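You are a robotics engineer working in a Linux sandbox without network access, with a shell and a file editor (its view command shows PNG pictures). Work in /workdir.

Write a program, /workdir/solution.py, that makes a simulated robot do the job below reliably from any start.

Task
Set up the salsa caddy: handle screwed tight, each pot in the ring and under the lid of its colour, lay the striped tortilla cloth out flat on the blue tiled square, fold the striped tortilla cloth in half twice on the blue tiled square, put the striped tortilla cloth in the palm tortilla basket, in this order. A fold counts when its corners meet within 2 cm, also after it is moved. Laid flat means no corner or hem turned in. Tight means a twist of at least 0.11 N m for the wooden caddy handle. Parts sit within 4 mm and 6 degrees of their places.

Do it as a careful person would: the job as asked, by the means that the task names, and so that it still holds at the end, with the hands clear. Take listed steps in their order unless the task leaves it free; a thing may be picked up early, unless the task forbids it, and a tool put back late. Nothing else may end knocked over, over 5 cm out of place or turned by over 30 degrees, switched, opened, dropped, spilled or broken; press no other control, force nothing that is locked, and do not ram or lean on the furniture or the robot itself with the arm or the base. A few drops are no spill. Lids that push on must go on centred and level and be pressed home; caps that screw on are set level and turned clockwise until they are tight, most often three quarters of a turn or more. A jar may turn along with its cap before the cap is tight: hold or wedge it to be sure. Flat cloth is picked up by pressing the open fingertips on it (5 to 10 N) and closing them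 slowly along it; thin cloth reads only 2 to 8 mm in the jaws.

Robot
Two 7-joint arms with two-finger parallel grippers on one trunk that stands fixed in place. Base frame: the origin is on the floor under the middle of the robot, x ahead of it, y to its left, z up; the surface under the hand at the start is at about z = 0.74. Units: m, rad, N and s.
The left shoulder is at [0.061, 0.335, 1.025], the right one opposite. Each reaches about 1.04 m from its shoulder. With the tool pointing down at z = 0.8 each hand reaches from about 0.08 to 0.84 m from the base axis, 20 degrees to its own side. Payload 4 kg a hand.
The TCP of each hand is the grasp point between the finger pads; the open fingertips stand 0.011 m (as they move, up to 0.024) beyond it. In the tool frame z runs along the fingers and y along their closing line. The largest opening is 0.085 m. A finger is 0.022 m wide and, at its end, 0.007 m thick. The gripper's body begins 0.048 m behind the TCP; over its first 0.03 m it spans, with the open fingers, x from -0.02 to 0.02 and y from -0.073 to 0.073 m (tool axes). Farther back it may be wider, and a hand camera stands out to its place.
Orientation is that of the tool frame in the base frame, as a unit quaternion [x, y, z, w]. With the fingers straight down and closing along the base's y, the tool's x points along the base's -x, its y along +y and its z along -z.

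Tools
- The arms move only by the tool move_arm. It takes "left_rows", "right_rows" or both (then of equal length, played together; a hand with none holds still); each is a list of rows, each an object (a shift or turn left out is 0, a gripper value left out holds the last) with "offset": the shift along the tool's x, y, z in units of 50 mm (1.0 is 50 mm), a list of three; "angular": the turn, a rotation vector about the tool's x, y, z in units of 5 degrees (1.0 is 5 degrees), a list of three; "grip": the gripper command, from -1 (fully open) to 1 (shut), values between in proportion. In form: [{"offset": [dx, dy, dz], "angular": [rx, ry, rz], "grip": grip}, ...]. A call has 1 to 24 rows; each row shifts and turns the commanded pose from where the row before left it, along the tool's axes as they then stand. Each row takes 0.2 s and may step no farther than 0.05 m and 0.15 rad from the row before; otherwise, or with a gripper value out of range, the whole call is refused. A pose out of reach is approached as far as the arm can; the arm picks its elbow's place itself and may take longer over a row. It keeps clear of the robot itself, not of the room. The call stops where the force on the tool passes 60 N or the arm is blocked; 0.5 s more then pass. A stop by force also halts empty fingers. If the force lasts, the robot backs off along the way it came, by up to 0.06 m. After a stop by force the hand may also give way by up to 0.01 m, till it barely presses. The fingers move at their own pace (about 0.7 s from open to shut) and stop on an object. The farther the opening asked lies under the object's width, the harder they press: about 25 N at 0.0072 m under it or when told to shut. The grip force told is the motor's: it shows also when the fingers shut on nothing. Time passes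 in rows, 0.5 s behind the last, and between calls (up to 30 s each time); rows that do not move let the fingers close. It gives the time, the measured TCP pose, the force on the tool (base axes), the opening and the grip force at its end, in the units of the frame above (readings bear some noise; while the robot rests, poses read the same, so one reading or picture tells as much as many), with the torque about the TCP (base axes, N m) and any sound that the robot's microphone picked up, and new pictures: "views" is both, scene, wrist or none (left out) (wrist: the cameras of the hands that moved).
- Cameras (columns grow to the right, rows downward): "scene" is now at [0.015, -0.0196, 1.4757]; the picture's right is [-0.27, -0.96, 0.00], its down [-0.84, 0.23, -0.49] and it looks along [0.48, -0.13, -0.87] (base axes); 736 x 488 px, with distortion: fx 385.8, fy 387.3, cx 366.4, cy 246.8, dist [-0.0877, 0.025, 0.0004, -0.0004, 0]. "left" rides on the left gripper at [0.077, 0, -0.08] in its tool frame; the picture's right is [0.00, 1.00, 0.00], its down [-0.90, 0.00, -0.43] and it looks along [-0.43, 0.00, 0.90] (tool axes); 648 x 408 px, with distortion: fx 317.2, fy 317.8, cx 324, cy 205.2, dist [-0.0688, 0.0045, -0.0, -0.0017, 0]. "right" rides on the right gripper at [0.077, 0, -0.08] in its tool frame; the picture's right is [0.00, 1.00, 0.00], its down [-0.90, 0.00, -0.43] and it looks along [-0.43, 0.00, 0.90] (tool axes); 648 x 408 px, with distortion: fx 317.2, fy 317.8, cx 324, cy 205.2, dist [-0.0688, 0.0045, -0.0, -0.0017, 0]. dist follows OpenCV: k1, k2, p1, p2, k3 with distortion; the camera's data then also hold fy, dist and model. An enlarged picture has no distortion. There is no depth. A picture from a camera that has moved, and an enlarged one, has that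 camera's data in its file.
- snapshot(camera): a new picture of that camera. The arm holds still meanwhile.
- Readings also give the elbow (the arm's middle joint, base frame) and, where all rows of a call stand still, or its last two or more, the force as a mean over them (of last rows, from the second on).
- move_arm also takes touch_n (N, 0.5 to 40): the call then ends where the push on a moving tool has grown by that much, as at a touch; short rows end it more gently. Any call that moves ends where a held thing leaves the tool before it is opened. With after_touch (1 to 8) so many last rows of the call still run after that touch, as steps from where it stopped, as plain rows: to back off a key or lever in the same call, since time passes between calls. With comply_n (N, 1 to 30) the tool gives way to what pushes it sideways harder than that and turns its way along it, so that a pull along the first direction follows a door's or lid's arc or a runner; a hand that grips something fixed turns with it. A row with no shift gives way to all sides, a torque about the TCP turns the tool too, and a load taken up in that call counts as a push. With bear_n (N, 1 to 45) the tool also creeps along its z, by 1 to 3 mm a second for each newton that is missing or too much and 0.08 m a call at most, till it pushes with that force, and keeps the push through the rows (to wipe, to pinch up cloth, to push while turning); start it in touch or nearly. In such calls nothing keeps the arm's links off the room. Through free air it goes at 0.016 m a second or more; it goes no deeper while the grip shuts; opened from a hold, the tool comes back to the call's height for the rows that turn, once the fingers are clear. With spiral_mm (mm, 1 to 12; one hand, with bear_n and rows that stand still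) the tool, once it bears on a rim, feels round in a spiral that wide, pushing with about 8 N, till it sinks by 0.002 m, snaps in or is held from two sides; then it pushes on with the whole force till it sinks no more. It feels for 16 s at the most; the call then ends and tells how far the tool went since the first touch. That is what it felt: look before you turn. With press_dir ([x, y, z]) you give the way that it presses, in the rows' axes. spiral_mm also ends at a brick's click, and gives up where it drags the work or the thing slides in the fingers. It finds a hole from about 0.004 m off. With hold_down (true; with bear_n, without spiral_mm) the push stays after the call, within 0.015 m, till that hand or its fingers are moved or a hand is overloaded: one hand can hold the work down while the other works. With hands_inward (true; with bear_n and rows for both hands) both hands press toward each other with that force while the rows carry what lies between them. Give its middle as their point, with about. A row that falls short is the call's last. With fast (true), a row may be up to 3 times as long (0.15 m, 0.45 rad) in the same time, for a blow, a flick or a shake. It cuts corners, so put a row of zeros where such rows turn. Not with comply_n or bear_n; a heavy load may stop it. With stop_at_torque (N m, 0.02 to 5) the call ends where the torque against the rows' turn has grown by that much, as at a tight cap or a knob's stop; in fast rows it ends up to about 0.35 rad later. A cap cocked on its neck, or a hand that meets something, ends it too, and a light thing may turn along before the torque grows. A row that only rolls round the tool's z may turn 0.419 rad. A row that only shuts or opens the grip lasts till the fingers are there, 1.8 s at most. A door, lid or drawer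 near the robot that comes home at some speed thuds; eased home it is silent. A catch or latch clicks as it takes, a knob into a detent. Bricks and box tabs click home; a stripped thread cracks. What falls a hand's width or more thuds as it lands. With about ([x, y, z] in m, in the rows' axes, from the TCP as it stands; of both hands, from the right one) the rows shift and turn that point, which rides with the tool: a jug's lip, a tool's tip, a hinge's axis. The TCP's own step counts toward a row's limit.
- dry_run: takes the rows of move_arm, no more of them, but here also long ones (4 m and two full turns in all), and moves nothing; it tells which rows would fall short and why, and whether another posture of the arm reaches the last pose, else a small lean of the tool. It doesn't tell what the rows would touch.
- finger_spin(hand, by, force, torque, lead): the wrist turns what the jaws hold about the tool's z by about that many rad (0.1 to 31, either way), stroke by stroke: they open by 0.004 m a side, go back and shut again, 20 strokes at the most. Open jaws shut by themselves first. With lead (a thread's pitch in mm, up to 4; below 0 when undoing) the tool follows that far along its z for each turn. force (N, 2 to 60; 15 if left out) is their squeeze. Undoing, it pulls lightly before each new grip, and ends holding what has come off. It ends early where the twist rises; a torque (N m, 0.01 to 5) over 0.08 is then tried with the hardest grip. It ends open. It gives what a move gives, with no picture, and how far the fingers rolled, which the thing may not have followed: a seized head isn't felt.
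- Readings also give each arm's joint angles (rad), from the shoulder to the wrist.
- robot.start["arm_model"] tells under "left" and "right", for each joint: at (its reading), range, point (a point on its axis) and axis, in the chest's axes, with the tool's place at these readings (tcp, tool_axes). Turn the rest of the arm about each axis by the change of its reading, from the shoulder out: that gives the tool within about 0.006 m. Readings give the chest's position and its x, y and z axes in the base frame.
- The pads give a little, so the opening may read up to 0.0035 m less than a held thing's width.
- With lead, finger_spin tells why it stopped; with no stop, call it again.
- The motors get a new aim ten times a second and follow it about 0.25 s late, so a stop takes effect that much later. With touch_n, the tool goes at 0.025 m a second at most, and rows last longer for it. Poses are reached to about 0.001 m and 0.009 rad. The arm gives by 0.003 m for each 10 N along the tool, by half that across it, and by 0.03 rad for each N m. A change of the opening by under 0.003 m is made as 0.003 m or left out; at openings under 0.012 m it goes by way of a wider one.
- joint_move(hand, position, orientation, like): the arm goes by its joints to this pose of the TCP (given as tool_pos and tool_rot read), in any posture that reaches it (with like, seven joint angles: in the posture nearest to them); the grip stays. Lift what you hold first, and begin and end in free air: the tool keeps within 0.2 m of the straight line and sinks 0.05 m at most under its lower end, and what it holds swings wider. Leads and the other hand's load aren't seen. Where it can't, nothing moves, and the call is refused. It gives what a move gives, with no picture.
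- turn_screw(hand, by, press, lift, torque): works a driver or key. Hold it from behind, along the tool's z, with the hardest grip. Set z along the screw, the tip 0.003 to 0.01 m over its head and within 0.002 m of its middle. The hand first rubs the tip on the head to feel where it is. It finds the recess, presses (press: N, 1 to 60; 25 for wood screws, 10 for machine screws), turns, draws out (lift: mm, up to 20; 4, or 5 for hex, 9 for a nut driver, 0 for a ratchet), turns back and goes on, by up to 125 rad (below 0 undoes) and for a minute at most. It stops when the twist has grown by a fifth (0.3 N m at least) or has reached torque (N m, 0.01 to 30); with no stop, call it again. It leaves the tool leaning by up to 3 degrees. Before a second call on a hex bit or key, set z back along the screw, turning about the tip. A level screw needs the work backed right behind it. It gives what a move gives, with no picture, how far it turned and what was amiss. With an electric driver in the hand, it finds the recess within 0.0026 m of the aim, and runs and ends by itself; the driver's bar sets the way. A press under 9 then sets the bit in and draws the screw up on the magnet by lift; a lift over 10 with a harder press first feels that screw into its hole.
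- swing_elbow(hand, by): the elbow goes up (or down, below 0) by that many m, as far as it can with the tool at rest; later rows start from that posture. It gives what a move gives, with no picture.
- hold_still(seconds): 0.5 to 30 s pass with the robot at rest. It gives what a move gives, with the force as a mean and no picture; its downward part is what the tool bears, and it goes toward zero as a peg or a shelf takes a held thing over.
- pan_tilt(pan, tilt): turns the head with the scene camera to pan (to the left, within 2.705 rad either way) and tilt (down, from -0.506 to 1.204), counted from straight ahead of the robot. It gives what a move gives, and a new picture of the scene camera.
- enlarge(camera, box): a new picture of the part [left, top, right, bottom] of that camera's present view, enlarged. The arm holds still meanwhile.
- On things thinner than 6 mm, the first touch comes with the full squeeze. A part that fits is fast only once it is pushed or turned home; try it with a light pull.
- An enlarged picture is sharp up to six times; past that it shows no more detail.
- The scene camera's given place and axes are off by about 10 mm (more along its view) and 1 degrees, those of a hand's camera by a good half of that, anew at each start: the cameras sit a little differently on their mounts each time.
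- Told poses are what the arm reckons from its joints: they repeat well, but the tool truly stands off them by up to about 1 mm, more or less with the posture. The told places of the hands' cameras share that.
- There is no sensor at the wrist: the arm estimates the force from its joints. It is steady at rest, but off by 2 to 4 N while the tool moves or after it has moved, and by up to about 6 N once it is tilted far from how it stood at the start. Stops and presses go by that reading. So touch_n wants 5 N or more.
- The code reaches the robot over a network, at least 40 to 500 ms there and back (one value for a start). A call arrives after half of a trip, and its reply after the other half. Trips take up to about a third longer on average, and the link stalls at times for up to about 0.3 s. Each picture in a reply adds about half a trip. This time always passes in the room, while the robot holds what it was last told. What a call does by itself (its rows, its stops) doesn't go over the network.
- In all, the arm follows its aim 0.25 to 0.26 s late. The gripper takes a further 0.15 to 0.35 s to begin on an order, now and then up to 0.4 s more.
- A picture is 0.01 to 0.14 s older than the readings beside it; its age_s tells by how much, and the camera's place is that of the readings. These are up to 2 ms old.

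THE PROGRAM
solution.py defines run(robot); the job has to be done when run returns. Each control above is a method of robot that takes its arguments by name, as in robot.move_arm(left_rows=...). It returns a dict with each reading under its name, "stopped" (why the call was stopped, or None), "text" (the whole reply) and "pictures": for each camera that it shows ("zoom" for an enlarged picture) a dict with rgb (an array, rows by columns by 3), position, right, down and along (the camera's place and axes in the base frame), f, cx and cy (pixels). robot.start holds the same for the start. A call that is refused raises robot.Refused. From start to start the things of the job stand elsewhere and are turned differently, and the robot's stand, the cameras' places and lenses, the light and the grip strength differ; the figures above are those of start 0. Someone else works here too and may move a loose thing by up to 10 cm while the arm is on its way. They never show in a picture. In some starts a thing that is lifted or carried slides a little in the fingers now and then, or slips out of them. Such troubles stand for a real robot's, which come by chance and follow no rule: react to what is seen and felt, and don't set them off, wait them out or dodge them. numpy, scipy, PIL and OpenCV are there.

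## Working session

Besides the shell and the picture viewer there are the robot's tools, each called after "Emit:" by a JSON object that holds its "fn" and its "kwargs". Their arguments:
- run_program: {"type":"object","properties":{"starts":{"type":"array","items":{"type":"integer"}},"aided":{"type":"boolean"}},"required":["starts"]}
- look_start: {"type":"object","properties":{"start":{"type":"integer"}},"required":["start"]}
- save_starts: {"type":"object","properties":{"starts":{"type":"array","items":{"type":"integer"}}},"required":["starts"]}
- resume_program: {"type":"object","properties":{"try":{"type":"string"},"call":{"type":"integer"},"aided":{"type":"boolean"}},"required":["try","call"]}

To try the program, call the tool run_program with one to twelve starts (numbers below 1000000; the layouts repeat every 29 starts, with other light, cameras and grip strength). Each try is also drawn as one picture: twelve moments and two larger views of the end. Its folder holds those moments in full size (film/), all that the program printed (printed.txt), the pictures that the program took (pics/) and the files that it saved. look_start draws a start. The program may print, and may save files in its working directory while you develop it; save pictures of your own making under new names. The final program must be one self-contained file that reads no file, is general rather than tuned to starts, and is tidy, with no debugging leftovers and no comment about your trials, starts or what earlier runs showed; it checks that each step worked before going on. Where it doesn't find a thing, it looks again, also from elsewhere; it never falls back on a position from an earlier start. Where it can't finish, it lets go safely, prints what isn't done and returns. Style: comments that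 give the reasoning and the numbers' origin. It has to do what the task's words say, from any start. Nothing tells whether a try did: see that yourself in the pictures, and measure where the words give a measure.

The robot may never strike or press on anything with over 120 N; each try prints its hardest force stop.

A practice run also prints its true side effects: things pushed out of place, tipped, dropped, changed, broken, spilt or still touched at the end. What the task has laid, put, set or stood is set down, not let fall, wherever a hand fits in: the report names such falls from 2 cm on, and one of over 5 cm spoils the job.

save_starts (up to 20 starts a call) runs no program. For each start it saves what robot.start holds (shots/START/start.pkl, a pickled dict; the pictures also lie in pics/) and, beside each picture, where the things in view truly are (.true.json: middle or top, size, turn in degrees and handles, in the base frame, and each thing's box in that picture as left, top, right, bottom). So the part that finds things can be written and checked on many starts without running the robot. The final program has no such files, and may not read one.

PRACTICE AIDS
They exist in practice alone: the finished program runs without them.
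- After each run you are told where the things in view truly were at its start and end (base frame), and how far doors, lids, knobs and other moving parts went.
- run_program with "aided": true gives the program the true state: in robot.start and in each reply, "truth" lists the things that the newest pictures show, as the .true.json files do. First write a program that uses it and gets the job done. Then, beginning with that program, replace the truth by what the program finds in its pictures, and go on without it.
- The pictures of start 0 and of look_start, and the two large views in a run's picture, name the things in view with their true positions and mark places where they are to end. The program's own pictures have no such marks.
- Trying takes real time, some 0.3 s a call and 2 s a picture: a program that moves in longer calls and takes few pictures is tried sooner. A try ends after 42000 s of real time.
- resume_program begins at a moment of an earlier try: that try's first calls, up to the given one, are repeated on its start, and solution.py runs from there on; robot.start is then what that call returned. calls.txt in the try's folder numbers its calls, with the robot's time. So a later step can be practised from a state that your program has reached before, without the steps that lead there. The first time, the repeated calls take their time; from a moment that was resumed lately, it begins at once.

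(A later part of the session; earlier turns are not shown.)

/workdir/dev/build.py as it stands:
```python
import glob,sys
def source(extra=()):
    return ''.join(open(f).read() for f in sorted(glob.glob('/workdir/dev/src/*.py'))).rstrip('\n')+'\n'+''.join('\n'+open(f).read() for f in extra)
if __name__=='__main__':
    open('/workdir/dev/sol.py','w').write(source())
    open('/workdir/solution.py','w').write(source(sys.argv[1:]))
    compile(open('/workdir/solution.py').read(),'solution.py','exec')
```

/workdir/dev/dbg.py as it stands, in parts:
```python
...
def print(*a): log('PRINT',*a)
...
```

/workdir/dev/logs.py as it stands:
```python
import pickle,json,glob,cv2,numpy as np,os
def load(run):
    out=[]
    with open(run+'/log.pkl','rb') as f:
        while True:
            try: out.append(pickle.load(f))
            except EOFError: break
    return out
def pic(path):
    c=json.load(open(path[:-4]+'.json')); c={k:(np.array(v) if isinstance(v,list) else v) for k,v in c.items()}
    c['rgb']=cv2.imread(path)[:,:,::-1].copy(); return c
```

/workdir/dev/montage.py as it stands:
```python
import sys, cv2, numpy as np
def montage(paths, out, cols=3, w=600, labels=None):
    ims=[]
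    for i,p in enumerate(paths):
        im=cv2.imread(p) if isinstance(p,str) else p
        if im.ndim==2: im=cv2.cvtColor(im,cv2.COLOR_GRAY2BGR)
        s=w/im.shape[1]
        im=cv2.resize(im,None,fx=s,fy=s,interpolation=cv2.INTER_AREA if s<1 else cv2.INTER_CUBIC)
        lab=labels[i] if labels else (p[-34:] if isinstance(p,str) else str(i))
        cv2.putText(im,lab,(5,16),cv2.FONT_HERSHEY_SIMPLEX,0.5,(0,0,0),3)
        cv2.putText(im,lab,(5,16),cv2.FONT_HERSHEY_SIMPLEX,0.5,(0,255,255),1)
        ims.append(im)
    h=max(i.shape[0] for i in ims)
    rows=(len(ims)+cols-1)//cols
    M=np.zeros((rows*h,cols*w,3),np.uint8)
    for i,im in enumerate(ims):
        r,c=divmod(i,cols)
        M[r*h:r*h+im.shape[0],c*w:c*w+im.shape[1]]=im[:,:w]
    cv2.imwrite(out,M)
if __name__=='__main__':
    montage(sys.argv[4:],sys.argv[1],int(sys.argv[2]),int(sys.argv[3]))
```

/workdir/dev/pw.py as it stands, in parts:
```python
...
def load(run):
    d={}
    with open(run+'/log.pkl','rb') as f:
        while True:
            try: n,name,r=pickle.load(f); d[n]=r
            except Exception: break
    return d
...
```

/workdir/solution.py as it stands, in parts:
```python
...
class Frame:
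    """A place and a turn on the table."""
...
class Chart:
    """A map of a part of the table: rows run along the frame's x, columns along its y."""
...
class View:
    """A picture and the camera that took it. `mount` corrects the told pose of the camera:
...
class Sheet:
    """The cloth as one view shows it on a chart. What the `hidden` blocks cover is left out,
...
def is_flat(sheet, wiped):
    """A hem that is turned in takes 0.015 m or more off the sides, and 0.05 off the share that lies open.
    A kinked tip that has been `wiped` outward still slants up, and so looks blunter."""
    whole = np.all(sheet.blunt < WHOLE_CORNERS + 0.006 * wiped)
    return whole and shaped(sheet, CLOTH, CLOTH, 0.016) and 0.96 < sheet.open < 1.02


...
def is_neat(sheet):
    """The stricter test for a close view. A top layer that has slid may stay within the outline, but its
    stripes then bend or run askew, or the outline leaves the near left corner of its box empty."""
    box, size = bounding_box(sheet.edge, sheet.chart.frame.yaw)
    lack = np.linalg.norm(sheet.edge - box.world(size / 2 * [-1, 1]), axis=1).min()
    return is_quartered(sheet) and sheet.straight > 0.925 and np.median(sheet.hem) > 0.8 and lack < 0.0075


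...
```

```bash
cd /workdir; cp solution.py dev/solution_clean_4400.py; printf 'def run(robot):\n    return\n' > solution.py; cd dev; sed -n 1,60p bk.py; echo ------; sed -n 1,50p looks.py
```

```text
from looks import *
rows=[]
for f in sorted(glob.glob('/workdir/runs/*/look*.pkl')):
    run=os.path.dirname(f)
    if int(run[14:17])<84 or os.path.getsize(f)>900000: continue
    tag,p,t=pickle.load(open(f,'rb'))
    if tag!='*' or not t or t['lies_open']>.3: continue
    c,y,m,T=pickle.load(open(run+'/cal.pkl','rb'))
    o=np.array(t['own_corners']); g3=np.linalg.norm(o[:,None]-o,axis=2).max(); g2=np.linalg.norm(o[:,None,:2]-o[:,:2],axis=2).max()
    if g2>.06 or 'palm tortilla basket' not in T: continue
    b=T['palm tortilla basket']; yaw=np.radians([v for k,v in b.items() if 'turn' in k or 'yaw' in k][0]+90)
    try: s=Sheet(View(p,'left',m['left']),Chart(Frame(b['centre'],yaw),(-.105,.105),(-.105,.105),.001),(),0.01,fabric_on_weave)
    except Trouble: continue
    fr,size=bounding_box(s.edge,yaw); fill=s.open*CLOTH**2/size.prod()
    near=np.linalg.norm(s.edge-fr.world(size/2*[-1,1]),axis=1).min()
    rows.append((round(g2*1e3),round(g3*1e3),f[14:-4].replace('_start',':').replace('/look',':'),int(is_quartered(s) and s.straight>=.925),'str %.3f'%s.straight,(s.sides*1e3).round().astype(int),'bl %.1f'%(s.blunt[1]*1e3),'box',(size*1e3).round().astype(int),'fill %.3f'%fill,'near %.1f'%(near*1e3),'hem %.2f'%np.median(s.hem)))
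for r in sorted(rows,key=lambda r:r[0]): print(*r)
------
from common import *
def tile(run,f,size=300):
    c,y,m,T=pickle.load(open(run+'/cal.pkl','rb')); sq=Frame(c,y)
    tag,p,t=pickle.load(open(f,'rb')); v=View(p,'scene',m['scene'])
    if tag.startswith('*'):
        im=p['rgb'][:,:,::-1]; w=im.shape[0]; x=(im.shape[1]-w)//2; return cv2.resize(im[:,x:x+w],(size,size),interpolation=cv2.INTER_AREA),tag
    ch=Chart(sq,(-.24,.26),(-.22,.28),.5/size); im=np.ascontiguousarray(np.clip(v.draw(ch,.003)[0]*180,0,255).astype(np.uint8)[:,:,::-1])
    for q in (t or {}).get('own_corners',()): cv2.circle(im,tuple(int(round(a)) for a in ch.index(q)[::-1]),3,(0,220,0),1)
    return np.ascontiguousarray(im[::-1,::-1]),tag
if __name__=='__main__':
    cols,size,which=int(sys.argv[1]),int(sys.argv[2]),sys.argv[3]; ims=[];L=[]
    for r in sys.argv[4:]:
      for run in sorted(glob.glob('/workdir/runs/'+r)):
        for f in sorted(glob.glob(run+'/look*.pkl')):
            im,tag=tile(run,f,size)
            if which=='all' or (which=='flat' and not tag.startswith('*')) or any(tag.startswith(w) for w in which.split(',')): ims.append(im); L.append(run.split('start')[-1]+':'+f[-6:-4]+tag)
    montage(ims,'../view/a.png',cols,size,L)
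```

Emit:
{"fn": "resume_program", "kwargs": {"try": "131_start223", "call": 1, "aided": true}}

```text
start 223: the program ran to its end; ended at 8 s after 0 calls; force stops 0; side effects: none; picture: runs/132_start223/film.png
truly, at the start (base frame, m): stone caddy base middle [0.602, -0.357, 0.756], turned -93.0 degrees; red salsa pot middle [0.437, -0.218, 0.769], turned -93.0 degrees; red pot lid middle [0.33, -0.235, 0.763], turned -104.0 degrees; green salsa pot middle [0.433, -0.295, 0.769], turned -93.0 degrees; green pot lid middle [0.349, -0.369, 0.763], turned -93.0 degrees; white cream pot middle [0.429, -0.373, 0.769], turned -93.0 degrees; white pot lid middle [0.322, -0.023, 0.755], turned -166.0 degrees; wooden caddy handle middle [0.415, -0.451, 0.81], turned -93.0 degrees; striped tortilla cloth middle [0.687, 0.399, 0.759], its own corners [[0.81, 0.364, 0.741], [0.761, 0.415, 0.741], [0.649, 0.41, 0.749], [0.708, 0.394, 0.767]], 22% lying open; blue tiled square top [0.465, 0.03, 0.74], turned 90.0 degrees; tortilla basket top [0.391, 0.362, 0.745], turned -99.0 degrees; palm tortilla basket middle [0.391, 0.362, 0.76], turned -99.0 degrees; purple prep board middle [0.391, -0.329, 0.744], turned -93.0 degrees
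truly, at the end (base frame, m): stone caddy base middle [0.602, -0.357, 0.756], turned -93.0 degrees; red salsa pot middle [0.437, -0.218, 0.769], turned -93.0 degrees; red pot lid middle [0.33, -0.235, 0.763], turned -104.0 degrees; green salsa pot middle [0.433, -0.295, 0.769], turned -93.0 degrees; green pot lid middle [0.349, -0.369, 0.763], turned -93.0 degrees; white cream pot middle [0.429, -0.373, 0.769], turned -93.0 degrees; white pot lid middle [0.322, -0.023, 0.755], turned -166.0 degrees; wooden caddy handle middle [0.415, -0.451, 0.81], turned -93.0 degrees; striped tortilla cloth middle [0.687, 0.399, 0.759], its own corners [[0.81, 0.364, 0.741], [0.761, 0.415, 0.741], [0.649, 0.41, 0.749], [0.708, 0.394, 0.767]], 22% lying open; blue tiled square top [0.465, 0.03, 0.74], turned 90.0 degrees; tortilla basket top [0.391, 0.362, 0.745], turned -99.0 degrees; palm tortilla basket middle [0.391, 0.362, 0.76], turned -99.0 degrees; purple prep board middle [0.391, -0.329, 0.744], turned -93.0 degrees
```

```bash
cd /workdir; cp dev/solution_clean_4400.py solution.py; wc -l solution.py
```

```text
1999 solution.py
```

```bash
cd /workdir/dev; head -20 common.py; cat > smoke.py <<'E'
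from looks import *
import solution as S
n=0;out=[]
for f in sorted(glob.glob('/workdir/runs/123*/look*.pkl')):
    run=os.path.dirname(f)
    tag,p,t=pickle.load(open(f,'rb'))
    c,y,m,T=pickle.load(open(run+'/cal.pkl','rb'))
    if tag=='*' and t and t['lies_open']<.3 and os.path.getsize(f)<900000 and 'palm tortilla basket' in T:
        o=np.array(t['own_corners']); g3=np.linalg.norm(o[:,None]-o,axis=2).max()
        if g3>.06: continue
        b=T['palm tortilla basket']; yaw=np.radians([v for k,v in b.items() if 'turn' in k or 'yaw' in k][0]+90)
        try: s=S.Sheet(S.View(p,'left',m['left']),S.Chart(S.Frame(b['centre'],yaw),(-.105,.105),(-.105,.105),.001),(),0.01,S.fabric_on_weave)
        except S.Trouble: continue
        print('neat',f[14:],round(g3*1e3),S.is_neat(s))
    elif t and not tag.startswith('*') and t['lies_open']>.93 and n<12:
        n+=1
        s=S.Sheet(S.View(p,'scene',m['scene']),S.Chart(S.Frame(c,y),(-0.21, 0.25), (-0.25, 0.3), 0.0015),())
        print('flat',f[14:],tag,t['lies_open'],S.is_flat(s,False),S.is_flat(s,True),(s.blunt*1e3).round(1))
E
timeout 100 python3 smoke.py
```

```text
import sys,time; sys.path.insert(0,'/workdir/dev')
import build; exec(build.source())
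from logs import *
from montage import montage
np.set_printoptions(precision=3,suppress=True,linewidth=200)
def camname(p):
    c=p.split('_')[-1][:-4]; return 'scene' if c=='zoom' else c
def survey(run):
    c,y,m,T=pickle.load(open(run+'/cal.pkl','rb'))
    P=sorted(glob.glob(run+'/pics/*.png'))[3:]
    return Frame(c,y),[View(pic(p),camname(p),m[camname(p)]) for p in P],T
def bgr(a): return np.ascontiguousarray(np.clip(a*180,0,255).astype(np.uint8)[::-1,::-1,::-1])
SURVEYS=sorted(glob.glob('/workdir/runs/006_*'))
def crop(v,p,r,curves=(),size=240,layer=None):
    c=v.project(np.array([p]))[0]; w=r*v.focal[0]/np.linalg.norm(p-v.pos); s=size/2/w
    M=np.array([[s,0,size/2-s*c[0]],[0,s,size/2-s*c[1]]])
    src=v.picture['rgb'][:,:,::-1] if layer is None else np.dstack([np.clip(layer*300,0,255).astype(np.uint8)]*3)
    im=cv2.warpAffine(np.ascontiguousarray(src),M,(size,size),flags=cv2.INTER_CUBIC)
    for P,col in curves:
        for q in v.project(P)@M[:,:2].T+M[:,2]: cv2.circle(im,tuple(int(round(a)) for a in q),1,col,-1)
flat 123_start246/look05.pkl  0.95 False False [ 6.7  0.4  6.3 11.7]
flat 123_start246/look06.pkl  0.97 False True [6.9 0.8 4.3 8.5]
flat 123_start246/look07.pkl  0.99 False True [ 5.1  1.1  3.3 11. ]
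flat 123_start246/look08.pkl  0.98 False True [ 3.7  1.7  2.9 10.9]
flat 123_start246/look09.pkl  0.99 True True [3.7 3.1 2.4 2.8]
neat 123_start246/look14.pkl 17 False
flat 123_start246/look26.pkl  0.96 False False [0.6 1.8 2.4 3.9]
flat 123_start246/look27.pkl  0.96 False False [2.  0.2 1.5 4.5]
flat 123_start246/look28.pkl  0.97 True True [7.1 3.3 3.9 2. ]
flat 123_start246/look29.pkl  0.97 True True [6.4 2.5 2.5 1.4]
flat 123_start246/look30.pkl  0.97 True True [5.6 1.3 2.7 1. ]
neat 123_start246/look34.pkl 21 False
flat 123_start246/look38.pkl  0.96 False True [ 4.7 13.4  3.7  9. ]
flat 123_start246/look39.pkl  0.97 False True [ 5.  14.1  1.1  7. ]
neat 123_start248/look14.pkl 39 False
neat 123_start249/look15.pkl 38 False
neat 123_start249/look30.pkl 9 True
neat 123_start256/look12.pkl 17 False
neat 123_start256/look22.pkl 14 True
neat 123_start277/look09.pkl 10 True
neat 123_start278/look09.pkl 11 True
neat 123_start285/look11.pkl 30 False
neat 123_start285/look26.pkl 17 True
neat 123_start285/look36.pkl 16 True
neat 123_start304/look10.pkl 9 True
neat 123_start304/look33.pkl 20 True
neat 123_start306/look09.pkl 13 True
neat 123_start314/look11.pkl 9 True
neat 123_start314/look22.pkl 5 True
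```

```bash
cd /workdir; grep -n "^def press" -A14 solution.py; grep -n "^OTHER" solution.py; grep -n "    def go(" -A8 solution.py; grep -n "def come_down" -A16 solution.py; grep -n "def leave" -A10 solution.py; grep -n "^def unit" -A4 solution.py
```

```text
1320:def press(rig, hands, force, **options):
1321-    """Bear on the table with the fingertips; the push takes a second or two to build up."""
1322-    for _ in range(5):
1323-        rig.move(Leg(dict.fromkeys(hands), rows=4), bear_n=force, **options)
1324-        if min(rig.force(hand)[2] for hand in hands) > force - 2:
1325-            return
1326-
1327-
1328-def level_with(rig, poses):
1329-    """The poses, at the height at which the hands now bear on the table."""
1330-    return {hand: (np.append(pos[:2], rig.pos(hand)[2]), rot) for hand, (pos, rot) in poses.items()}
1331-
1332-
1333-def ease_shut(rig, hands, creep=0):
1334-    """Shut the jaws while the press is eased, or the cloth would climb up outside the fingers and keep a
18:OTHER = {"left": "right", "right": "left"}
452:    def go(self, hand, pose=None, speed=0.22, opening=None, rows=1, **options):
453-        return self.move(Leg({hand: pose}, speed, opening, rows), **options)
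454-
455-    def home(self, hand):
456-        """High up beside the work, the elbow straight up, the last joint in mid-range."""
457-        if self.pos(hand)[2] < TABLE + 0.22:
458-            x, y, _ = self.pos(hand)
459-            y = SIDE[hand] * max(SIDE[hand] * y, -0.12)     # out from under the other arm as it rises
460-            self.go(hand, reaching(hand, above((x, y), 0.24), *yaw_and_lean(self.rot(hand))))
1391:    def come_down(self, opening=PINCH):
1392-        """The hands turn while they are well apart, and above the caddy's handle (0.142 m)."""
1393-        if self.margin < 0:
1394-            raise Trouble("there is no room for the hands at the cloth")
1395-        self.glide([altered(self.place, max(self.place[3], 0.26), 0.19), altered(self.place, height=0.16),
1396-                    altered(self.place, height=0.026),
1397-                    altered(self.place, height=0.004 + fingertips(opening) - fingertips(PINCH))], 0.2, opening)
1398-
1399-    def lift(self, height, then):
1400-        self.glide([altered(self.place, height=height), then])
1401-        self.rig.move(Leg(dict.fromkeys(self.hands), rows=3))        # lets the cloth stop swinging
1402-        check_hold(self.rig, self.hands)
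1403-
1404-    def pinch(self, **how):
1405-        return pinch(self.rig, self.stand(self.place)[1], **how)
1406-
1407-    def tug(self, least):
1440:    def leave(self):
1441-        """The jaws open on the way up, so that no crease stays wedged between them."""
1442-        for place, opening in ((altered(self.place, height=0.025), None), (altered(self.place, height=0.16), PINCH),
1443-                               (altered(self.place, max(self.place[3], 0.26), 0.2), None)):
1444-            try:
1445-                self.glide([place], 0.2, opening)
1446-            except Slipped:     # open fingers that come off the cloth can be reported so too
1447-                self.glide([place], 0.2, opening)
1448-
1449-
1450-class LeftHand(Carrier):
35:def unit(v):
36-    v = np.asarray(v, float)
37-    return v / np.maximum(np.linalg.norm(v, axis=-1, keepdims=True), 1e-12)
38-
39-
```

Emit:
{"fn": "run_program", "kwargs": {"starts": [400,401,402,403,404,405,406,407,408,409,410,411]}}

```text
start 400: the program ran to its end; ended at 4422 s after 1983 calls; force stops 0; side effects: none; picture: runs/133_start400/film.png
truly, at the start (base frame, m): stone caddy base middle [0.585, -0.27, 0.756], turned -90.0 degrees; red salsa pot middle [0.39, -0.034, 0.761], turned -132.0 degrees; red pot lid middle [0.335, -0.264, 0.763], turned -87.0 degrees; green salsa pot middle [0.44, -0.248, 0.769], turned -94.0 degrees; green pot lid middle [0.313, -0.463, 0.76], turned 16.0 degrees; white cream pot middle [0.397, -0.348, 0.769], turned 179.0 degrees; white pot lid middle [0.322, -0.161, 0.763], turned -110.0 degrees; wooden caddy handle middle [0.414, -0.415, 0.81], turned -87.0 degrees; striped tortilla cloth middle [0.644, 0.389, 0.757], its own corners [[0.764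, 0.424, 0.741], [0.701, 0.443, 0.744], [0.588, 0.327, 0.741], [0.72, 0.376, 0.78]], 24% lying open; blue tiled square top [0.465, 0.03, 0.74], turned 90.0 degrees; tortilla basket top [0.385, 0.358, 0.745], turned -86.0 degrees; palm tortilla basket middle [0.385, 0.358, 0.76], turned -86.0 degrees; purple prep board middle [0.377, -0.297, 0.744], turned -87.0 degrees; caddy leaflet middle [0.836, 0.08, 0.873], turned -88.0 degrees
truly, at the end (base frame, m): stone caddy base middle [0.585, -0.27, 0.756], turned -90.0 degrees; red salsa pot middle [0.649, -0.27, 0.779], turned -167.0 degrees; red pot lid middle [0.648, -0.27, 0.809], turned -94.0 degrees; green salsa pot middle [0.553, -0.215, 0.779], turned -111.0 degrees; green pot lid middle [0.554, -0.214, 0.809], turned 55.0 degrees; white cream pot middle [0.553, -0.325, 0.779], turned -178.0 degrees; white pot lid middle [0.555, -0.326, 0.809], turned -142.0 degrees; wooden caddy handle middle [0.585, -0.27, 0.82], turned -63.0 degrees; striped tortilla cloth middle [0.447, 0.037, 0.742], its own corners [[0.295, -0.101, 0.748], [0.582, -0.115, 0.743], [0.601, 0.177, 0.746], [0.321, 0.172, 0.75]], 96% lying open; blue tiled square top [0.465, 0.03, 0.74], turned 90.0 degrees; tortilla basket top [0.385, 0.358, 0.745], turned -86.0 degrees; palm tortilla basket middle [0.385, 0.358, 0.76], turned -86.0 degrees; purple prep board middle [0.377, -0.297, 0.744], turned -87.0 degrees
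cloth: the corners do not meet after the first fold
cloth: the corners do not meet after the second fold
cloth: the corners do not meet after the first fold
cloth: the corners do not meet after the first fold
cloth: the corners do not meet after the first fold
cloth: the corners do not meet after the first fold
cloth: the corners do not meet after the first fold
cloth: the corners do not meet after the first fold
cloth: the cloth did not come to lie flat
do: the time for the cloth is up
do: the time for the cloth is up
do: the time for the cloth is up
do: the time for the cloth is up
do: the time for the cloth is up
Not done: cloth

start 401: the program ran to its end; ended at 338 s after 176 calls; force stops 0; side effects: none; picture: runs/133_start401/film.png
truly, at the start (base frame, m): stone caddy base middle [0.603, -0.378, 0.756], turned -107.0 degrees; red salsa pot middle [0.461, -0.173, 0.765], turned 123.0 degrees; red pot lid middle [0.323, -0.286, 0.763], turned -90.0 degrees; green salsa pot middle [0.274, -0.446, 0.767], turned -102.0 degrees; green pot lid middle [0.322, -0.364, 0.763], turned -90.0 degrees; white cream pot middle [0.402, -0.365, 0.769], turned -90.0 degrees; white pot lid middle [0.323, -0.208, 0.763], turned -90.0 degrees; wooden caddy handle middle [0.392, -0.443, 0.81], turned -90.0 degrees; striped tortilla cloth middle [0.652, 0.429, 0.758], its own corners [[0.774, 0.419, 0.741], [0.714, 0.461, 0.747], [0.612, 0.415, 0.741], [0.701, 0.394, 0.767]], 20% lying open; blue tiled square top [0.465, 0.03, 0.74], turned 90.0 degrees; tortilla basket top [0.385, 0.345, 0.745], turned -89.0 degrees; palm tortilla basket middle [0.385, 0.345, 0.76], turned -89.0 degrees; purple prep board middle [0.362, -0.322, 0.744], turned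 -90.0 degrees; caddy leaflet middle [0.848, 0.004, 0.873], turned -97.0 degrees
truly, at the end (base frame, m): stone caddy base middle [0.603, -0.378, 0.756], turned -107.0 degrees; red salsa pot middle [0.461, -0.173, 0.765], turned 123.0 degrees; red pot lid middle [0.323, -0.286, 0.763], turned -90.0 degrees; green salsa pot middle [0.274, -0.446, 0.767], turned -101.0 degrees; green pot lid middle [0.322, -0.364, 0.763], turned -90.0 degrees; white cream pot middle [0.402, -0.365, 0.769], turned -90.0 degrees; white pot lid middle [0.323, -0.208, 0.763], turned -90.0 degrees; wooden caddy handle middle [0.639, -0.373, 0.778], turned -108.0 degrees; striped tortilla cloth middle [0.652, 0.429, 0.758], its own corners [[0.774, 0.419, 0.741], [0.714, 0.461, 0.747], [0.612, 0.415, 0.741], [0.701, 0.394, 0.767]], 20% lying open; blue tiled square top [0.465, 0.03, 0.74], turned 90.0 degrees; tortilla basket top [0.385, 0.345, 0.745], turned -89.0 degrees; palm tortilla basket middle [0.385, 0.345, 0.76], turned -89.0 degrees; purple prep board middle [0.362, -0.322, 0.744], turned -90.0 degrees
mount_handle: the handle does not stand on the stud
mount_handle: the brown handle is no longer where it was seen
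mount_handle: the brown handle is no longer where it was seen
mount_handle: the brown handle is no longer where it was seen
mount_handle: the brown handle is no longer where it was seen
Not done: handle, red pot, green pot, white pot, red lid, green lid, white lid, cloth

start 402: the program ran to its end; ended at 748 s after 371 calls; force stops 0; side effects: none; picture: runs/133_start402/film.png
truly, at the start (base frame, m): stone caddy base middle [0.652, -0.408, 0.756], turned 82.0 degrees; red salsa pot middle [0.522, -0.077, 0.761], turned 164.0 degrees; red pot lid middle [0.385, -0.339, 0.763], turned -90.0 degrees; green salsa pot middle [0.465, -0.339, 0.769], turned -90.0 degrees; green pot lid middle [0.367, -0.498, 0.763], turned -150.0 degrees; white cream pot middle [0.465, -0.417, 0.769], turned -90.0 degrees; white pot lid middle [0.385, -0.261, 0.763], turned -90.0 degrees; wooden caddy handle middle [0.455, -0.495, 0.81], turned -90.0 degrees; striped tortilla cloth middle [0.703, 0.371, 0.758], its own corners [[0.805, 0.292, 0.767], [0.737, 0.391, 0.741], [0.655, 0.374, 0.741], [0.758, 0.342, 0.77]], 18% lying open; blue tiled square top [0.515, -0.02, 0.74], turned 90.0 degrees; tortilla basket top [0.441, 0.312, 0.745], turned -96.0 degrees; palm tortilla basket middle [0.441, 0.312, 0.76], turned -96.0 degrees; purple prep board middle [0.425, -0.375, 0.744], turned -90.0 degrees
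truly, at the end (base frame, m): stone caddy base middle [0.652, -0.408, 0.756], turned 82.0 degrees; red salsa pot middle [0.522, -0.077, 0.761], turned 164.0 degrees; red pot lid middle [0.385, -0.339, 0.763], turned -90.0 degrees; green salsa pot middle [0.676, -0.468, 0.779], turned -101.0 degrees; green pot lid middle [0.676, -0.469, 0.809], turned -125.0 degrees; white cream pot middle [0.691, -0.357, 0.779], turned -89.0 degrees; white pot lid middle [0.69, -0.358, 0.809], turned -102.0 degrees; wooden caddy handle middle [0.652, -0.408, 0.82], turned -73.0 degrees; striped tortilla cloth middle [0.703, 0.371, 0.758], its own corners [[0.805, 0.292, 0.767], [0.737, 0.391, 0.741], [0.655, 0.374, 0.741], [0.758, 0.342, 0.77]], 18% lying open; blue tiled square top [0.515, -0.02, 0.74], turned 90.0 degrees; tortilla basket top [0.441, 0.312, 0.745], turned -96.0 degrees; purple prep board middle [0.425, -0.375, 0.744], turned -90.0 degrees; palm tortilla basket middle [0.441, 0.312, 0.76], turned -96.0 degrees
place: the green lid is not seen in its place
place: the green lid is not seen in its place
place: the green lid is not seen in its place
place: the green lid is not seen in its place
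place: the green lid is not seen in its place
Not done: red pot, red lid, green lid, cloth

start 403: the program ran to its end; ended at 2386 s after 1099 calls; force stops 0; side effects: none; picture: runs/133_start403/film.png
truly, at the start (base frame, m): stone caddy base middle [0.538, -0.3, 0.756], turned -88.0 degrees; red salsa pot middle [0.399, -0.078, 0.761], turned -67.0 degrees; red pot lid middle [0.285, -0.339, 0.763], turned -90.0 degrees; green salsa pot middle [0.389, -0.346, 0.769], turned -91.0 degrees; green pot lid middle [0.292, -0.442, 0.763], turned -176.0 degrees; white cream pot middle [0.365, -0.417, 0.769], turned -90.0 degrees; white pot lid middle [0.285, -0.261, 0.763], turned -90.0 degrees; wooden caddy handle middle [0.355, -0.495, 0.81], turned -90.0 degrees; striped tortilla cloth middle [0.657, 0.357, 0.758], its own corners [[0.787, 0.363, 0.766], [0.708, 0.411, 0.745], [0.613, 0.31, 0.741], [0.728, 0.324, 0.752]], 21% lying open; blue tiled square top [0.415, -0.02, 0.74], turned 90.0 degrees; tortilla basket top [0.342, 0.293, 0.745], turned -98.0 degrees; palm tortilla basket middle [0.342, 0.293, 0.76], turned -98.0 degrees; purple prep board middle [0.325, -0.375, 0.744], turned -90.0 degrees; caddy leaflet middle [0.807, -0.017, 0.873], turned -99.0 degrees
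truly, at the end (base frame, m): stone caddy base middle [0.538, -0.323, 0.756], turned -88.0 degrees; red salsa pot middle [0.602, -0.32, 0.779], turned -101.0 degrees; red pot lid middle [0.601, -0.32, 0.809], turned -85.0 degrees; green salsa pot middle [0.504, -0.268, 0.779], turned -26.0 degrees; green pot lid middle [0.504, -0.267, 0.809], turned -125.0 degrees; white cream pot middle [0.508, -0.379, 0.779], turned -82.0 degrees; white pot lid middle [0.508, -0.379, 0.809], turned -115.0 degrees; wooden caddy handle middle [0.538, -0.323, 0.82], turned -58.0 degrees; striped tortilla cloth middle [0.343, 0.29, 0.748], its own corners [[0.289, 0.371, 0.746], [0.293, 0.36, 0.76], [0.281, 0.369, 0.751], [0.278, 0.364, 0.746]], 26% lying open; blue tiled square top [0.415, -0.02, 0.74], turned 90.0 degrees; tortilla basket top [0.342, 0.293, 0.745], turned -98.0 degrees; purple prep board middle [0.325, -0.375, 0.744], turned -90.0 degrees; palm tortilla basket middle [0.342, 0.293, 0.76], turned -98.0 degrees
cloth: the corners do not meet after the second fold
flatten: stopped in row 2 (left hand): the arm was blocked (forearm on the robot's body); the commanded pose is now the measured one
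cloth: the corners do not meet after the second fold

start 404: the program ran to its end; ended at 1238 s after 530 calls; force stops 0; side effects: none; picture: runs/133_start404/film.png
truly, at the start (base frame, m): stone caddy base middle [0.68, -0.072, 0.756], turned 96.0 degrees; red salsa pot middle [0.515, -0.111, 0.769], turned -90.0 degrees; red pot lid middle [0.42, -0.361, 0.763], turned -171.0 degrees; green salsa pot middle [0.515, -0.189, 0.769], turned -90.0 degrees; green pot lid middle [0.435, -0.267, 0.763], turned -90.0 degrees; white cream pot middle [0.566, -0.276, 0.766], turned 142.0 degrees; white pot lid middle [0.424, -0.057, 0.759], turned -80.0 degrees; wooden caddy handle middle [0.505, -0.345, 0.81], turned -90.0 degrees; striped tortilla cloth middle [0.807, 0.51, 0.759], its own corners [[0.893, 0.436, 0.745], [0.862, 0.518, 0.741], [0.799, 0.525, 0.777], [0.853, 0.456, 0.788]], 20% lying open; blue tiled square top [0.565, 0.13, 0.74], turned 90.0 degrees; tortilla basket top [0.497, 0.453, 0.745], turned -94.0 degrees; palm tortilla basket middle [0.497, 0.453, 0.76], turned -94.0 degrees; purple prep board middle [0.475, -0.225, 0.744], turned -90.0 degrees
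truly, at the end (base frame, m): stone caddy base middle [0.68, -0.117, 0.756], turned 96.0 degrees; red salsa pot middle [0.617, -0.124, 0.779], turned -67.0 degrees; red pot lid middle [0.618, -0.123, 0.809], turned -118.0 degrees; green salsa pot middle [0.719, -0.168, 0.779], turned -93.0 degrees; green pot lid middle [0.719, -0.168, 0.809], turned -84.0 degrees; white cream pot middle [0.706, -0.059, 0.779], turned -150.0 degrees; white pot lid middle [0.706, -0.057, 0.809], turned -96.0 degrees; wooden caddy handle middle [0.68, -0.117, 0.82], turned -61.0 degrees; striped tortilla cloth middle [0.497, 0.454, 0.748], its own corners [[0.432, 0.527, 0.748], [0.432, 0.526, 0.749], [0.439, 0.53, 0.748], [0.431, 0.526, 0.747]], 26% lying open; blue tiled square top [0.565, 0.13, 0.74], turned 90.0 degrees; tortilla basket top [0.497, 0.453, 0.745], turned -94.0 degrees; palm tortilla basket middle [0.497, 0.453, 0.76], turned -94.0 degrees; purple prep board middle [0.475, -0.225, 0.744], turned -90.0 degrees
flatten: stopped in row 6 (left hand): the held thing left the tool; the commanded pose is now the measured one

start 405: the program ran to its end; ended at 2600 s after 1120 calls; force stops 0; side effects: none; picture: runs/133_start405/film.png
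truly, at the start (base frame, m): stone caddy base middle [0.635, -0.27, 0.756], turned -90.0 degrees; red salsa pot middle [0.493, -0.187, 0.769], turned 5.0 degrees; red pot lid middle [0.353, -0.262, 0.763], turned -70.0 degrees; green salsa pot middle [0.465, -0.289, 0.769], turned -90.0 degrees; green pot lid middle [0.375, -0.348, 0.763], turned -82.0 degrees; white cream pot middle [0.389, -0.489, 0.766], turned -104.0 degrees; white pot lid middle [0.372, -0.093, 0.755], turned 37.0 degrees; wooden caddy handle middle [0.455, -0.445, 0.81], turned -90.0 degrees; striped tortilla cloth middle [0.684, 0.352, 0.757], its own corners [[0.803, 0.328, 0.757], [0.739, 0.41, 0.741], [0.653, 0.328, 0.763], [0.719, 0.292, 0.741]], 22% lying open; blue tiled square top [0.515, 0.03, 0.74], turned 90.0 degrees; tortilla basket top [0.45, 0.354, 0.745], turned -87.0 degrees; palm tortilla basket middle [0.45, 0.354, 0.76], turned -87.0 degrees; purple prep board middle [0.425, -0.325, 0.744], turned -90.0 degrees
truly, at the end (base frame, m): stone caddy base middle [0.635, -0.27, 0.756], turned -90.0 degrees; red salsa pot middle [0.699, -0.27, 0.779], turned -8.0 degrees; red pot lid middle [0.698, -0.27, 0.809], turned -77.0 degrees; green salsa pot middle [0.603, -0.215, 0.779], turned -85.0 degrees; green pot lid middle [0.603, -0.215, 0.809], turned -67.0 degrees; white cream pot middle [0.603, -0.326, 0.779], turned -127.0 degrees; white pot lid middle [0.602, -0.324, 0.809], turned -1.0 degrees; wooden caddy handle middle [0.635, -0.27, 0.82], turned -68.0 degrees; striped tortilla cloth middle [0.452, 0.349, 0.748], its own corners [[0.374, 0.413, 0.751], [0.374, 0.408, 0.751], [0.375, 0.412, 0.75], [0.378, 0.409, 0.749]], 26% lying open; blue tiled square top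 [0.515, 0.03, 0.74], turned 90.0 degrees; tortilla basket top [0.45, 0.354, 0.745], turned -87.0 degrees; palm tortilla basket middle [0.45, 0.354, 0.76], turned -87.0 degrees; purple prep board middle [0.425, -0.325, 0.744], turned -90.0 degrees
mount_handle: the brown handle touched too early
cloth: the corners do not meet after the second fold
cloth: the pinches did not get the cloth
flatten: a pinch got no cloth

start 406: the program ran to its end; ended at 973 s after 433 calls; force stops 0; side effects: none; picture: runs/133_start406/film.png
truly, at the start (base frame, m): stone caddy base middle [0.563, -0.408, 0.756], turned 4.0 degrees; red salsa pot middle [0.414, -0.244, 0.761], turned 5.0 degrees; red pot lid middle [0.285, -0.439, 0.763], turned -90.0 degrees; green salsa pot middle [0.365, -0.439, 0.769], turned -90.0 degrees; green pot lid middle [0.275, -0.551, 0.763], turned -85.0 degrees; white cream pot middle [0.365, -0.517, 0.769], turned -90.0 degrees; white pot lid middle [0.285, -0.361, 0.763], turned -90.0 degrees; wooden caddy handle middle [0.355, -0.595, 0.81], turned -90.0 degrees; striped tortilla cloth middle [0.601, 0.256, 0.756], its own corners [[0.724, 0.293, 0.741], [0.649, 0.309, 0.747], [0.539, 0.191, 0.741], [0.668, 0.25, 0.782]], 25% lying open; blue tiled square top [0.415, -0.12, 0.74], turned 90.0 degrees; tortilla basket top [0.35, 0.185, 0.745], turned -90.0 degrees; palm tortilla basket middle [0.35, 0.185, 0.76], turned -90.0 degrees; purple prep board middle [0.325, -0.475, 0.744], turned -90.0 degrees
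truly, at the end (base frame, m): stone caddy base middle [0.553, -0.429, 0.756], turned 4.0 degrees; red salsa pot middle [0.549, -0.365, 0.779], turned -11.0 degrees; red pot lid middle [0.548, -0.364, 0.809], turned -67.0 degrees; green salsa pot middle [0.5, -0.464, 0.779], turned -108.0 degrees; green pot lid middle [0.5, -0.464, 0.809], turned -58.0 degrees; white cream pot middle [0.61, -0.457, 0.779], turned -73.0 degrees; white pot lid middle [0.61, -0.457, 0.809], turned -97.0 degrees; wooden caddy handle middle [0.553, -0.429, 0.82], turned -54.0 degrees; striped tortilla cloth middle [0.355, 0.187, 0.748], its own corners [[0.282, 0.255, 0.749], [0.284, 0.255, 0.748], [0.289, 0.259, 0.747], [0.285, 0.251, 0.755]], 27% lying open; blue tiled square top [0.415, -0.12, 0.74], turned 90.0 degrees; tortilla basket top [0.35, 0.185, 0.745], turned -90.0 degrees; purple prep board middle [0.325, -0.475, 0.744], turned -90.0 degrees; palm tortilla basket middle [0.35, 0.185, 0.76], turned -90.0 degrees

start 407: the program ran to its end; ended at 1280 s after 511 calls; force stops 0; side effects: none; picture: runs/133_start407/film.png
truly, at the start (base frame, m): stone caddy base middle [0.604, -0.281, 0.756], turned -3.0 degrees; red salsa pot middle [0.434, -0.077, 0.761], turned 110.0 degrees; red pot lid middle [0.338, -0.29, 0.763], turned -90.0 degrees; green salsa pot middle [0.418, -0.29, 0.769], turned -90.0 degrees; green pot lid middle [0.336, -0.416, 0.763], turned -102.0 degrees; white cream pot middle [0.418, -0.368, 0.769], turned -90.0 degrees; white pot lid middle [0.335, -0.157, 0.759], turned 162.0 degrees; wooden caddy handle middle [0.408, -0.446, 0.81], turned -90.0 degrees; striped tortilla cloth middle [0.663, 0.351, 0.757],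 its own corners [[0.782, 0.315, 0.76], [0.719, 0.388, 0.741], [0.617, 0.327, 0.741], [0.693, 0.314, 0.763]], 20% lying open; blue tiled square top [0.465, 0.03, 0.74], turned 90.0 degrees; tortilla basket top [0.4, 0.335, 0.745], turned -90.0 degrees; purple prep board middle [0.378, -0.326, 0.744], turned -90.0 degrees; palm tortilla basket middle [0.4, 0.335, 0.76], turned -90.0 degrees; caddy leaflet middle [0.835, 0.077, 0.873], turned -107.0 degrees
truly, at the end (base frame, m): stone caddy base middle [0.604, -0.282, 0.756], turned -3.0 degrees; red salsa pot middle [0.607, -0.217, 0.779], turned 89.0 degrees; red pot lid middle [0.606, -0.218, 0.809], turned -57.0 degrees; green salsa pot middle [0.547, -0.31, 0.779], turned -123.0 degrees; green pot lid middle [0.548, -0.309, 0.809], turned -111.0 degrees; white cream pot middle [0.657, -0.317, 0.779], turned -74.0 degrees; white pot lid middle [0.658, -0.317, 0.809], turned 131.0 degrees; wooden caddy handle middle [0.604, -0.282, 0.82], turned -60.0 degrees; striped tortilla cloth middle [0.402, 0.336, 0.748], its own corners [[0.336, 0.409, 0.746], [0.332, 0.402, 0.746], [0.33, 0.402, 0.747], [0.33, 0.402, 0.749]], 27% lying open; blue tiled square top [0.465, 0.03, 0.74], turned 90.0 degrees; tortilla basket top [0.4, 0.335, 0.745], turned -90.0 degrees; palm tortilla basket middle [0.4, 0.335, 0.76], turned -90.0 degrees; purple prep board middle [0.378, -0.326, 0.744], turned -90.0 degrees

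start 408: the program ran to its end; ended at 3017 s after 1282 calls; force stops 0; side effects: none; picture: runs/133_start408/film.png
truly, at the start (base frame, m): stone caddy base middle [0.68, -0.2, 0.756], turned -94.0 degrees; red salsa pot middle [0.507, -0.11, 0.761], turned -75.0 degrees; red pot lid middle [0.435, -0.289, 0.763], turned -90.0 degrees; green salsa pot middle [0.515, -0.289, 0.769], turned -90.0 degrees; green pot lid middle [0.425, -0.444, 0.763], turned 145.0 degrees; white cream pot middle [0.515, -0.367, 0.769], turned -90.0 degrees; white pot lid middle [0.435, -0.211, 0.763], turned -90.0 degrees; wooden caddy handle middle [0.505, -0.445, 0.81], turned -90.0 degrees; striped tortilla cloth middle [0.771, 0.461, 0.759], its own corners [[0.881, 0.42, 0.748], [0.832, 0.488, 0.741], [0.751, 0.454, 0.775], [0.818, 0.415, 0.77]], 18% lying open; blue tiled square top [0.565, 0.03, 0.74], turned 90.0 degrees; tortilla basket top [0.481, 0.368, 0.745], turned -86.0 degrees; purple prep board middle [0.475, -0.325, 0.744], turned -90.0 degrees; palm tortilla basket middle [0.481, 0.368, 0.76], turned -86.0 degrees
truly, at the end (base frame, m): stone caddy base middle [0.679, -0.244, 0.756], turned -94.0 degrees; red salsa pot middle [0.744, -0.249, 0.779], turned -93.0 degrees; red pot lid middle [0.743, -0.249, 0.809], turned -31.0 degrees; green salsa pot middle [0.65, -0.187, 0.779], turned -30.0 degrees; green pot lid middle [0.651, -0.185, 0.809], turned 178.0 degrees; white cream pot middle [0.644, -0.297, 0.779], turned -81.0 degrees; white pot lid middle [0.644, -0.298, 0.809], turned -105.0 degrees; wooden caddy handle middle [0.679, -0.244, 0.82], turned -60.0 degrees; striped tortilla cloth middle [0.482, 0.366, 0.748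], its own corners [[0.408, 0.43, 0.746], [0.404, 0.426, 0.746], [0.405, 0.429, 0.751], [0.409, 0.422, 0.761]], 26% lying open; blue tiled square top [0.565, 0.03, 0.74], turned 90.0 degrees; tortilla basket top [0.483, 0.369, 0.745], turned -85.0 degrees; palm tortilla basket middle [0.483, 0.369, 0.76], turned -85.0 degrees; purple prep board middle [0.475, -0.325, 0.744], turned -90.0 degrees
place: stopped in row 4 (right hand): the held thing left the tool; the commanded pose is now the measured one
place: the green lid did not go into its seat
place: the red pot touched too early
place: stopped in row 12 (right hand): the held thing left the tool; the commanded pose is now the measured one
flatten: a pinch got no cloth
flatten: a pinch got no cloth
cloth: the corners do not meet after the second fold
cloth: the cloth is not seen folded in the basket
cloth: the corners do not meet after the second fold
cloth: the pinches did not get the cloth

start 409: the program ran to its end; ended at 1715 s after 736 calls; force stops 0; side effects: none; picture: runs/133_start409/film.png
truly, at the start (base frame, m): stone caddy base middle [0.649, -0.348, 0.756], turned 90.0 degrees; red salsa pot middle [0.471, -0.078, 0.761], turned 161.0 degrees; red pot lid middle [0.385, -0.339, 0.763], turned -90.0 degrees; green salsa pot middle [0.465, -0.339, 0.769], turned -90.0 degrees; green pot lid middle [0.359, -0.446, 0.763], turned 170.0 degrees; white cream pot middle [0.465, -0.417, 0.769], turned -90.0 degrees; white pot lid middle [0.385, -0.261, 0.763], turned -90.0 degrees; wooden caddy handle middle [0.455, -0.495, 0.81], turned -90.0 degrees; striped tortilla cloth middle [0.701, 0.341, 0.756], its own corners [[0.821, 0.386, 0.741], [0.744, 0.399, 0.747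], [0.66, 0.312, 0.741], [0.761, 0.293, 0.741]], 24% lying open; blue tiled square top [0.515, -0.02, 0.74], turned 90.0 degrees; tortilla basket top [0.445, 0.29, 0.745], turned -88.0 degrees; palm tortilla basket middle [0.445, 0.29, 0.76], turned -88.0 degrees; purple prep board middle [0.425, -0.375, 0.744], turned -90.0 degrees
truly, at the end (base frame, m): stone caddy base middle [0.649, -0.348, 0.756], turned 90.0 degrees; red salsa pot middle [0.585, -0.349, 0.779], turned 98.0 degrees; red pot lid middle [0.586, -0.349, 0.809], turned -119.0 degrees; green salsa pot middle [0.681, -0.404, 0.779], turned -97.0 degrees; green pot lid middle [0.681, -0.402, 0.809], turned -177.0 degrees; white cream pot middle [0.68, -0.293, 0.779], turned -80.0 degrees; white pot lid middle [0.682, -0.292, 0.809], turned -99.0 degrees; wooden caddy handle middle [0.649, -0.348, 0.82], turned -68.0 degrees; striped tortilla cloth middle [0.449, 0.293, 0.748], its own corners [[0.374, 0.357, 0.75], [0.379, 0.358, 0.749], [0.381, 0.364, 0.75], [0.375, 0.359, 0.75]], 26% lying open; blue tiled square top [0.515, -0.02, 0.74], turned 90.0 degrees; tortilla basket top [0.445, 0.29, 0.745], turned -88.0 degrees; purple prep board middle [0.425, -0.375, 0.744], turned -90.0 degrees; palm tortilla basket middle [0.445, 0.29, 0.76], turned -88.0 degrees
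cloth: the corners do not meet after the second fold

start 410: the program ran to its end; ended at 1199 s after 480 calls; force stops 0; side effects: none; picture: runs/133_start410/film.png
truly, at the start (base frame, m): stone caddy base middle [0.673, -0.261, 0.756], turned -93.0 degrees; red salsa pot middle [0.548, -0.076, 0.761], turned -137.0 degrees; red pot lid middle [0.435, -0.289, 0.763], turned -90.0 degrees; green salsa pot middle [0.515, -0.289, 0.769], turned -90.0 degrees; green pot lid middle [0.428, -0.444, 0.763], turned -164.0 degrees; white cream pot middle [0.515, -0.367, 0.769], turned -90.0 degrees; white pot lid middle [0.435, -0.211, 0.763], turned -90.0 degrees; wooden caddy handle middle [0.505, -0.445, 0.81], turned -90.0 degrees; striped tortilla cloth middle [0.747, 0.413, 0.755], its own corners [[0.855, 0.372, 0.742], [0.818, 0.455, 0.744], [0.673, 0.36, 0.741], [0.771, 0.386, 0.757]], 23% lying open; blue tiled square top [0.565, 0.03, 0.74], turned 90.0 degrees; tortilla basket top [0.481, 0.359, 0.745], turned -85.0 degrees; purple prep board middle [0.475, -0.325, 0.744], turned -90.0 degrees; palm tortilla basket middle [0.481, 0.359, 0.76], turned -85.0 degrees
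truly, at the end (base frame, m): stone caddy base middle [0.674, -0.261, 0.756], turned -93.0 degrees; red salsa pot middle [0.738, -0.265, 0.779], turned -157.0 degrees; red pot lid middle [0.738, -0.266, 0.809], turned -88.0 degrees; green salsa pot middle [0.645, -0.205, 0.779], turned -35.0 degrees; green pot lid middle [0.644, -0.204, 0.809], turned -133.0 degrees; white cream pot middle [0.639, -0.315, 0.779], turned -82.0 degrees; white pot lid middle [0.639, -0.315, 0.809], turned -104.0 degrees; wooden caddy handle middle [0.674, -0.261, 0.82], turned -66.0 degrees; striped tortilla cloth middle [0.485, 0.357, 0.748], its own corners [[0.406, 0.419, 0.749], [0.406, 0.418, 0.749], [0.406, 0.418, 0.751], [0.408, 0.418, 0.747]], 26% lying open; blue tiled square top [0.565, 0.03, 0.74], turned 90.0 degrees; tortilla basket top [0.481, 0.359, 0.745], turned -85.0 degrees; palm tortilla basket middle [0.481, 0.359, 0.76], turned -85.0 degrees; purple prep board middle [0.475, -0.325, 0.744], turned -90.0 degrees
flatten: a pose was out of reach

start 411: the program ran to its end; ended at 2346 s after 925 calls; force stops 0; side effects: none; picture: runs/133_start411/film.png
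truly, at the start (base frame, m): stone caddy base middle [0.745, -0.329, 0.756], turned -86.0 degrees; red salsa pot middle [0.615, -0.141, 0.761], turned 25.0 degrees; red pot lid middle [0.48, -0.325, 0.763], turned -86.0 degrees; green salsa pot middle [0.578, -0.29, 0.769], turned 48.0 degrees; green pot lid middle [0.455, -0.417, 0.763], turned -131.0 degrees; white cream pot middle [0.465, -0.509, 0.769], turned -179.0 degrees; white pot lid middle [0.475, -0.247, 0.763], turned -86.0 degrees; wooden caddy handle middle [0.561, -0.476, 0.81], turned -86.0 degrees; striped tortilla cloth middle [0.824, 0.321, 0.756], its own corners [[0.946, 0.318, 0.755], [0.868, 0.375, 0.747], [0.75, 0.266, 0.741], [0.849, 0.291, 0.744]], 23% lying open; blue tiled square top [0.615, -0.02, 0.74], turned 90.0 degrees; tortilla basket top [0.54, 0.318, 0.745], turned -85.0 degrees; palm tortilla basket middle [0.54, 0.318, 0.76], turned -85.0 degrees; purple prep board middle [0.523, -0.359, 0.744], turned -86.0 degrees
truly, at the end (base frame, m): stone caddy base middle [0.705, -0.346, 0.756], turned -86.0 degrees; red salsa pot middle [0.768, -0.342, 0.779], turned 4.0 degrees; red pot lid middle [0.768, -0.342, 0.809], turned -66.0 degrees; green salsa pot middle [0.669, -0.293, 0.779], turned 42.0 degrees; green pot lid middle [0.67, -0.293, 0.809], turned -114.0 degrees; white cream pot middle [0.677, -0.404, 0.779], turned -162.0 degrees; white pot lid middle [0.678, -0.404, 0.809], turned -104.0 degrees; wooden caddy handle middle [0.705, -0.346, 0.82], turned -63.0 degrees; striped tortilla cloth middle [0.542, 0.314, 0.749], its own corners [[0.466, 0.368, 0.765], [0.463, 0.369, 0.749], [0.461, 0.375, 0.75], [0.463, 0.373, 0.748]], 26% lying open; blue tiled square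 top [0.615, -0.02, 0.74], turned 90.0 degrees; tortilla basket top [0.54, 0.318, 0.745], turned -85.0 degrees; purple prep board middle [0.523, -0.359, 0.744], turned -86.0 degrees; palm tortilla basket middle [0.54, 0.318, 0.76], turned -85.0 degrees
place: the red lid is no longer where it was seen
place: stopped in row 19 (right hand): the held thing left the tool; the commanded pose is now the measured one
flatten: a pinch got no cloth
flatten: stopped in row 5 (right hand): the held thing left the tool; the commanded pose is now the measured one
cloth: the cloth is not on the square after a fold
```

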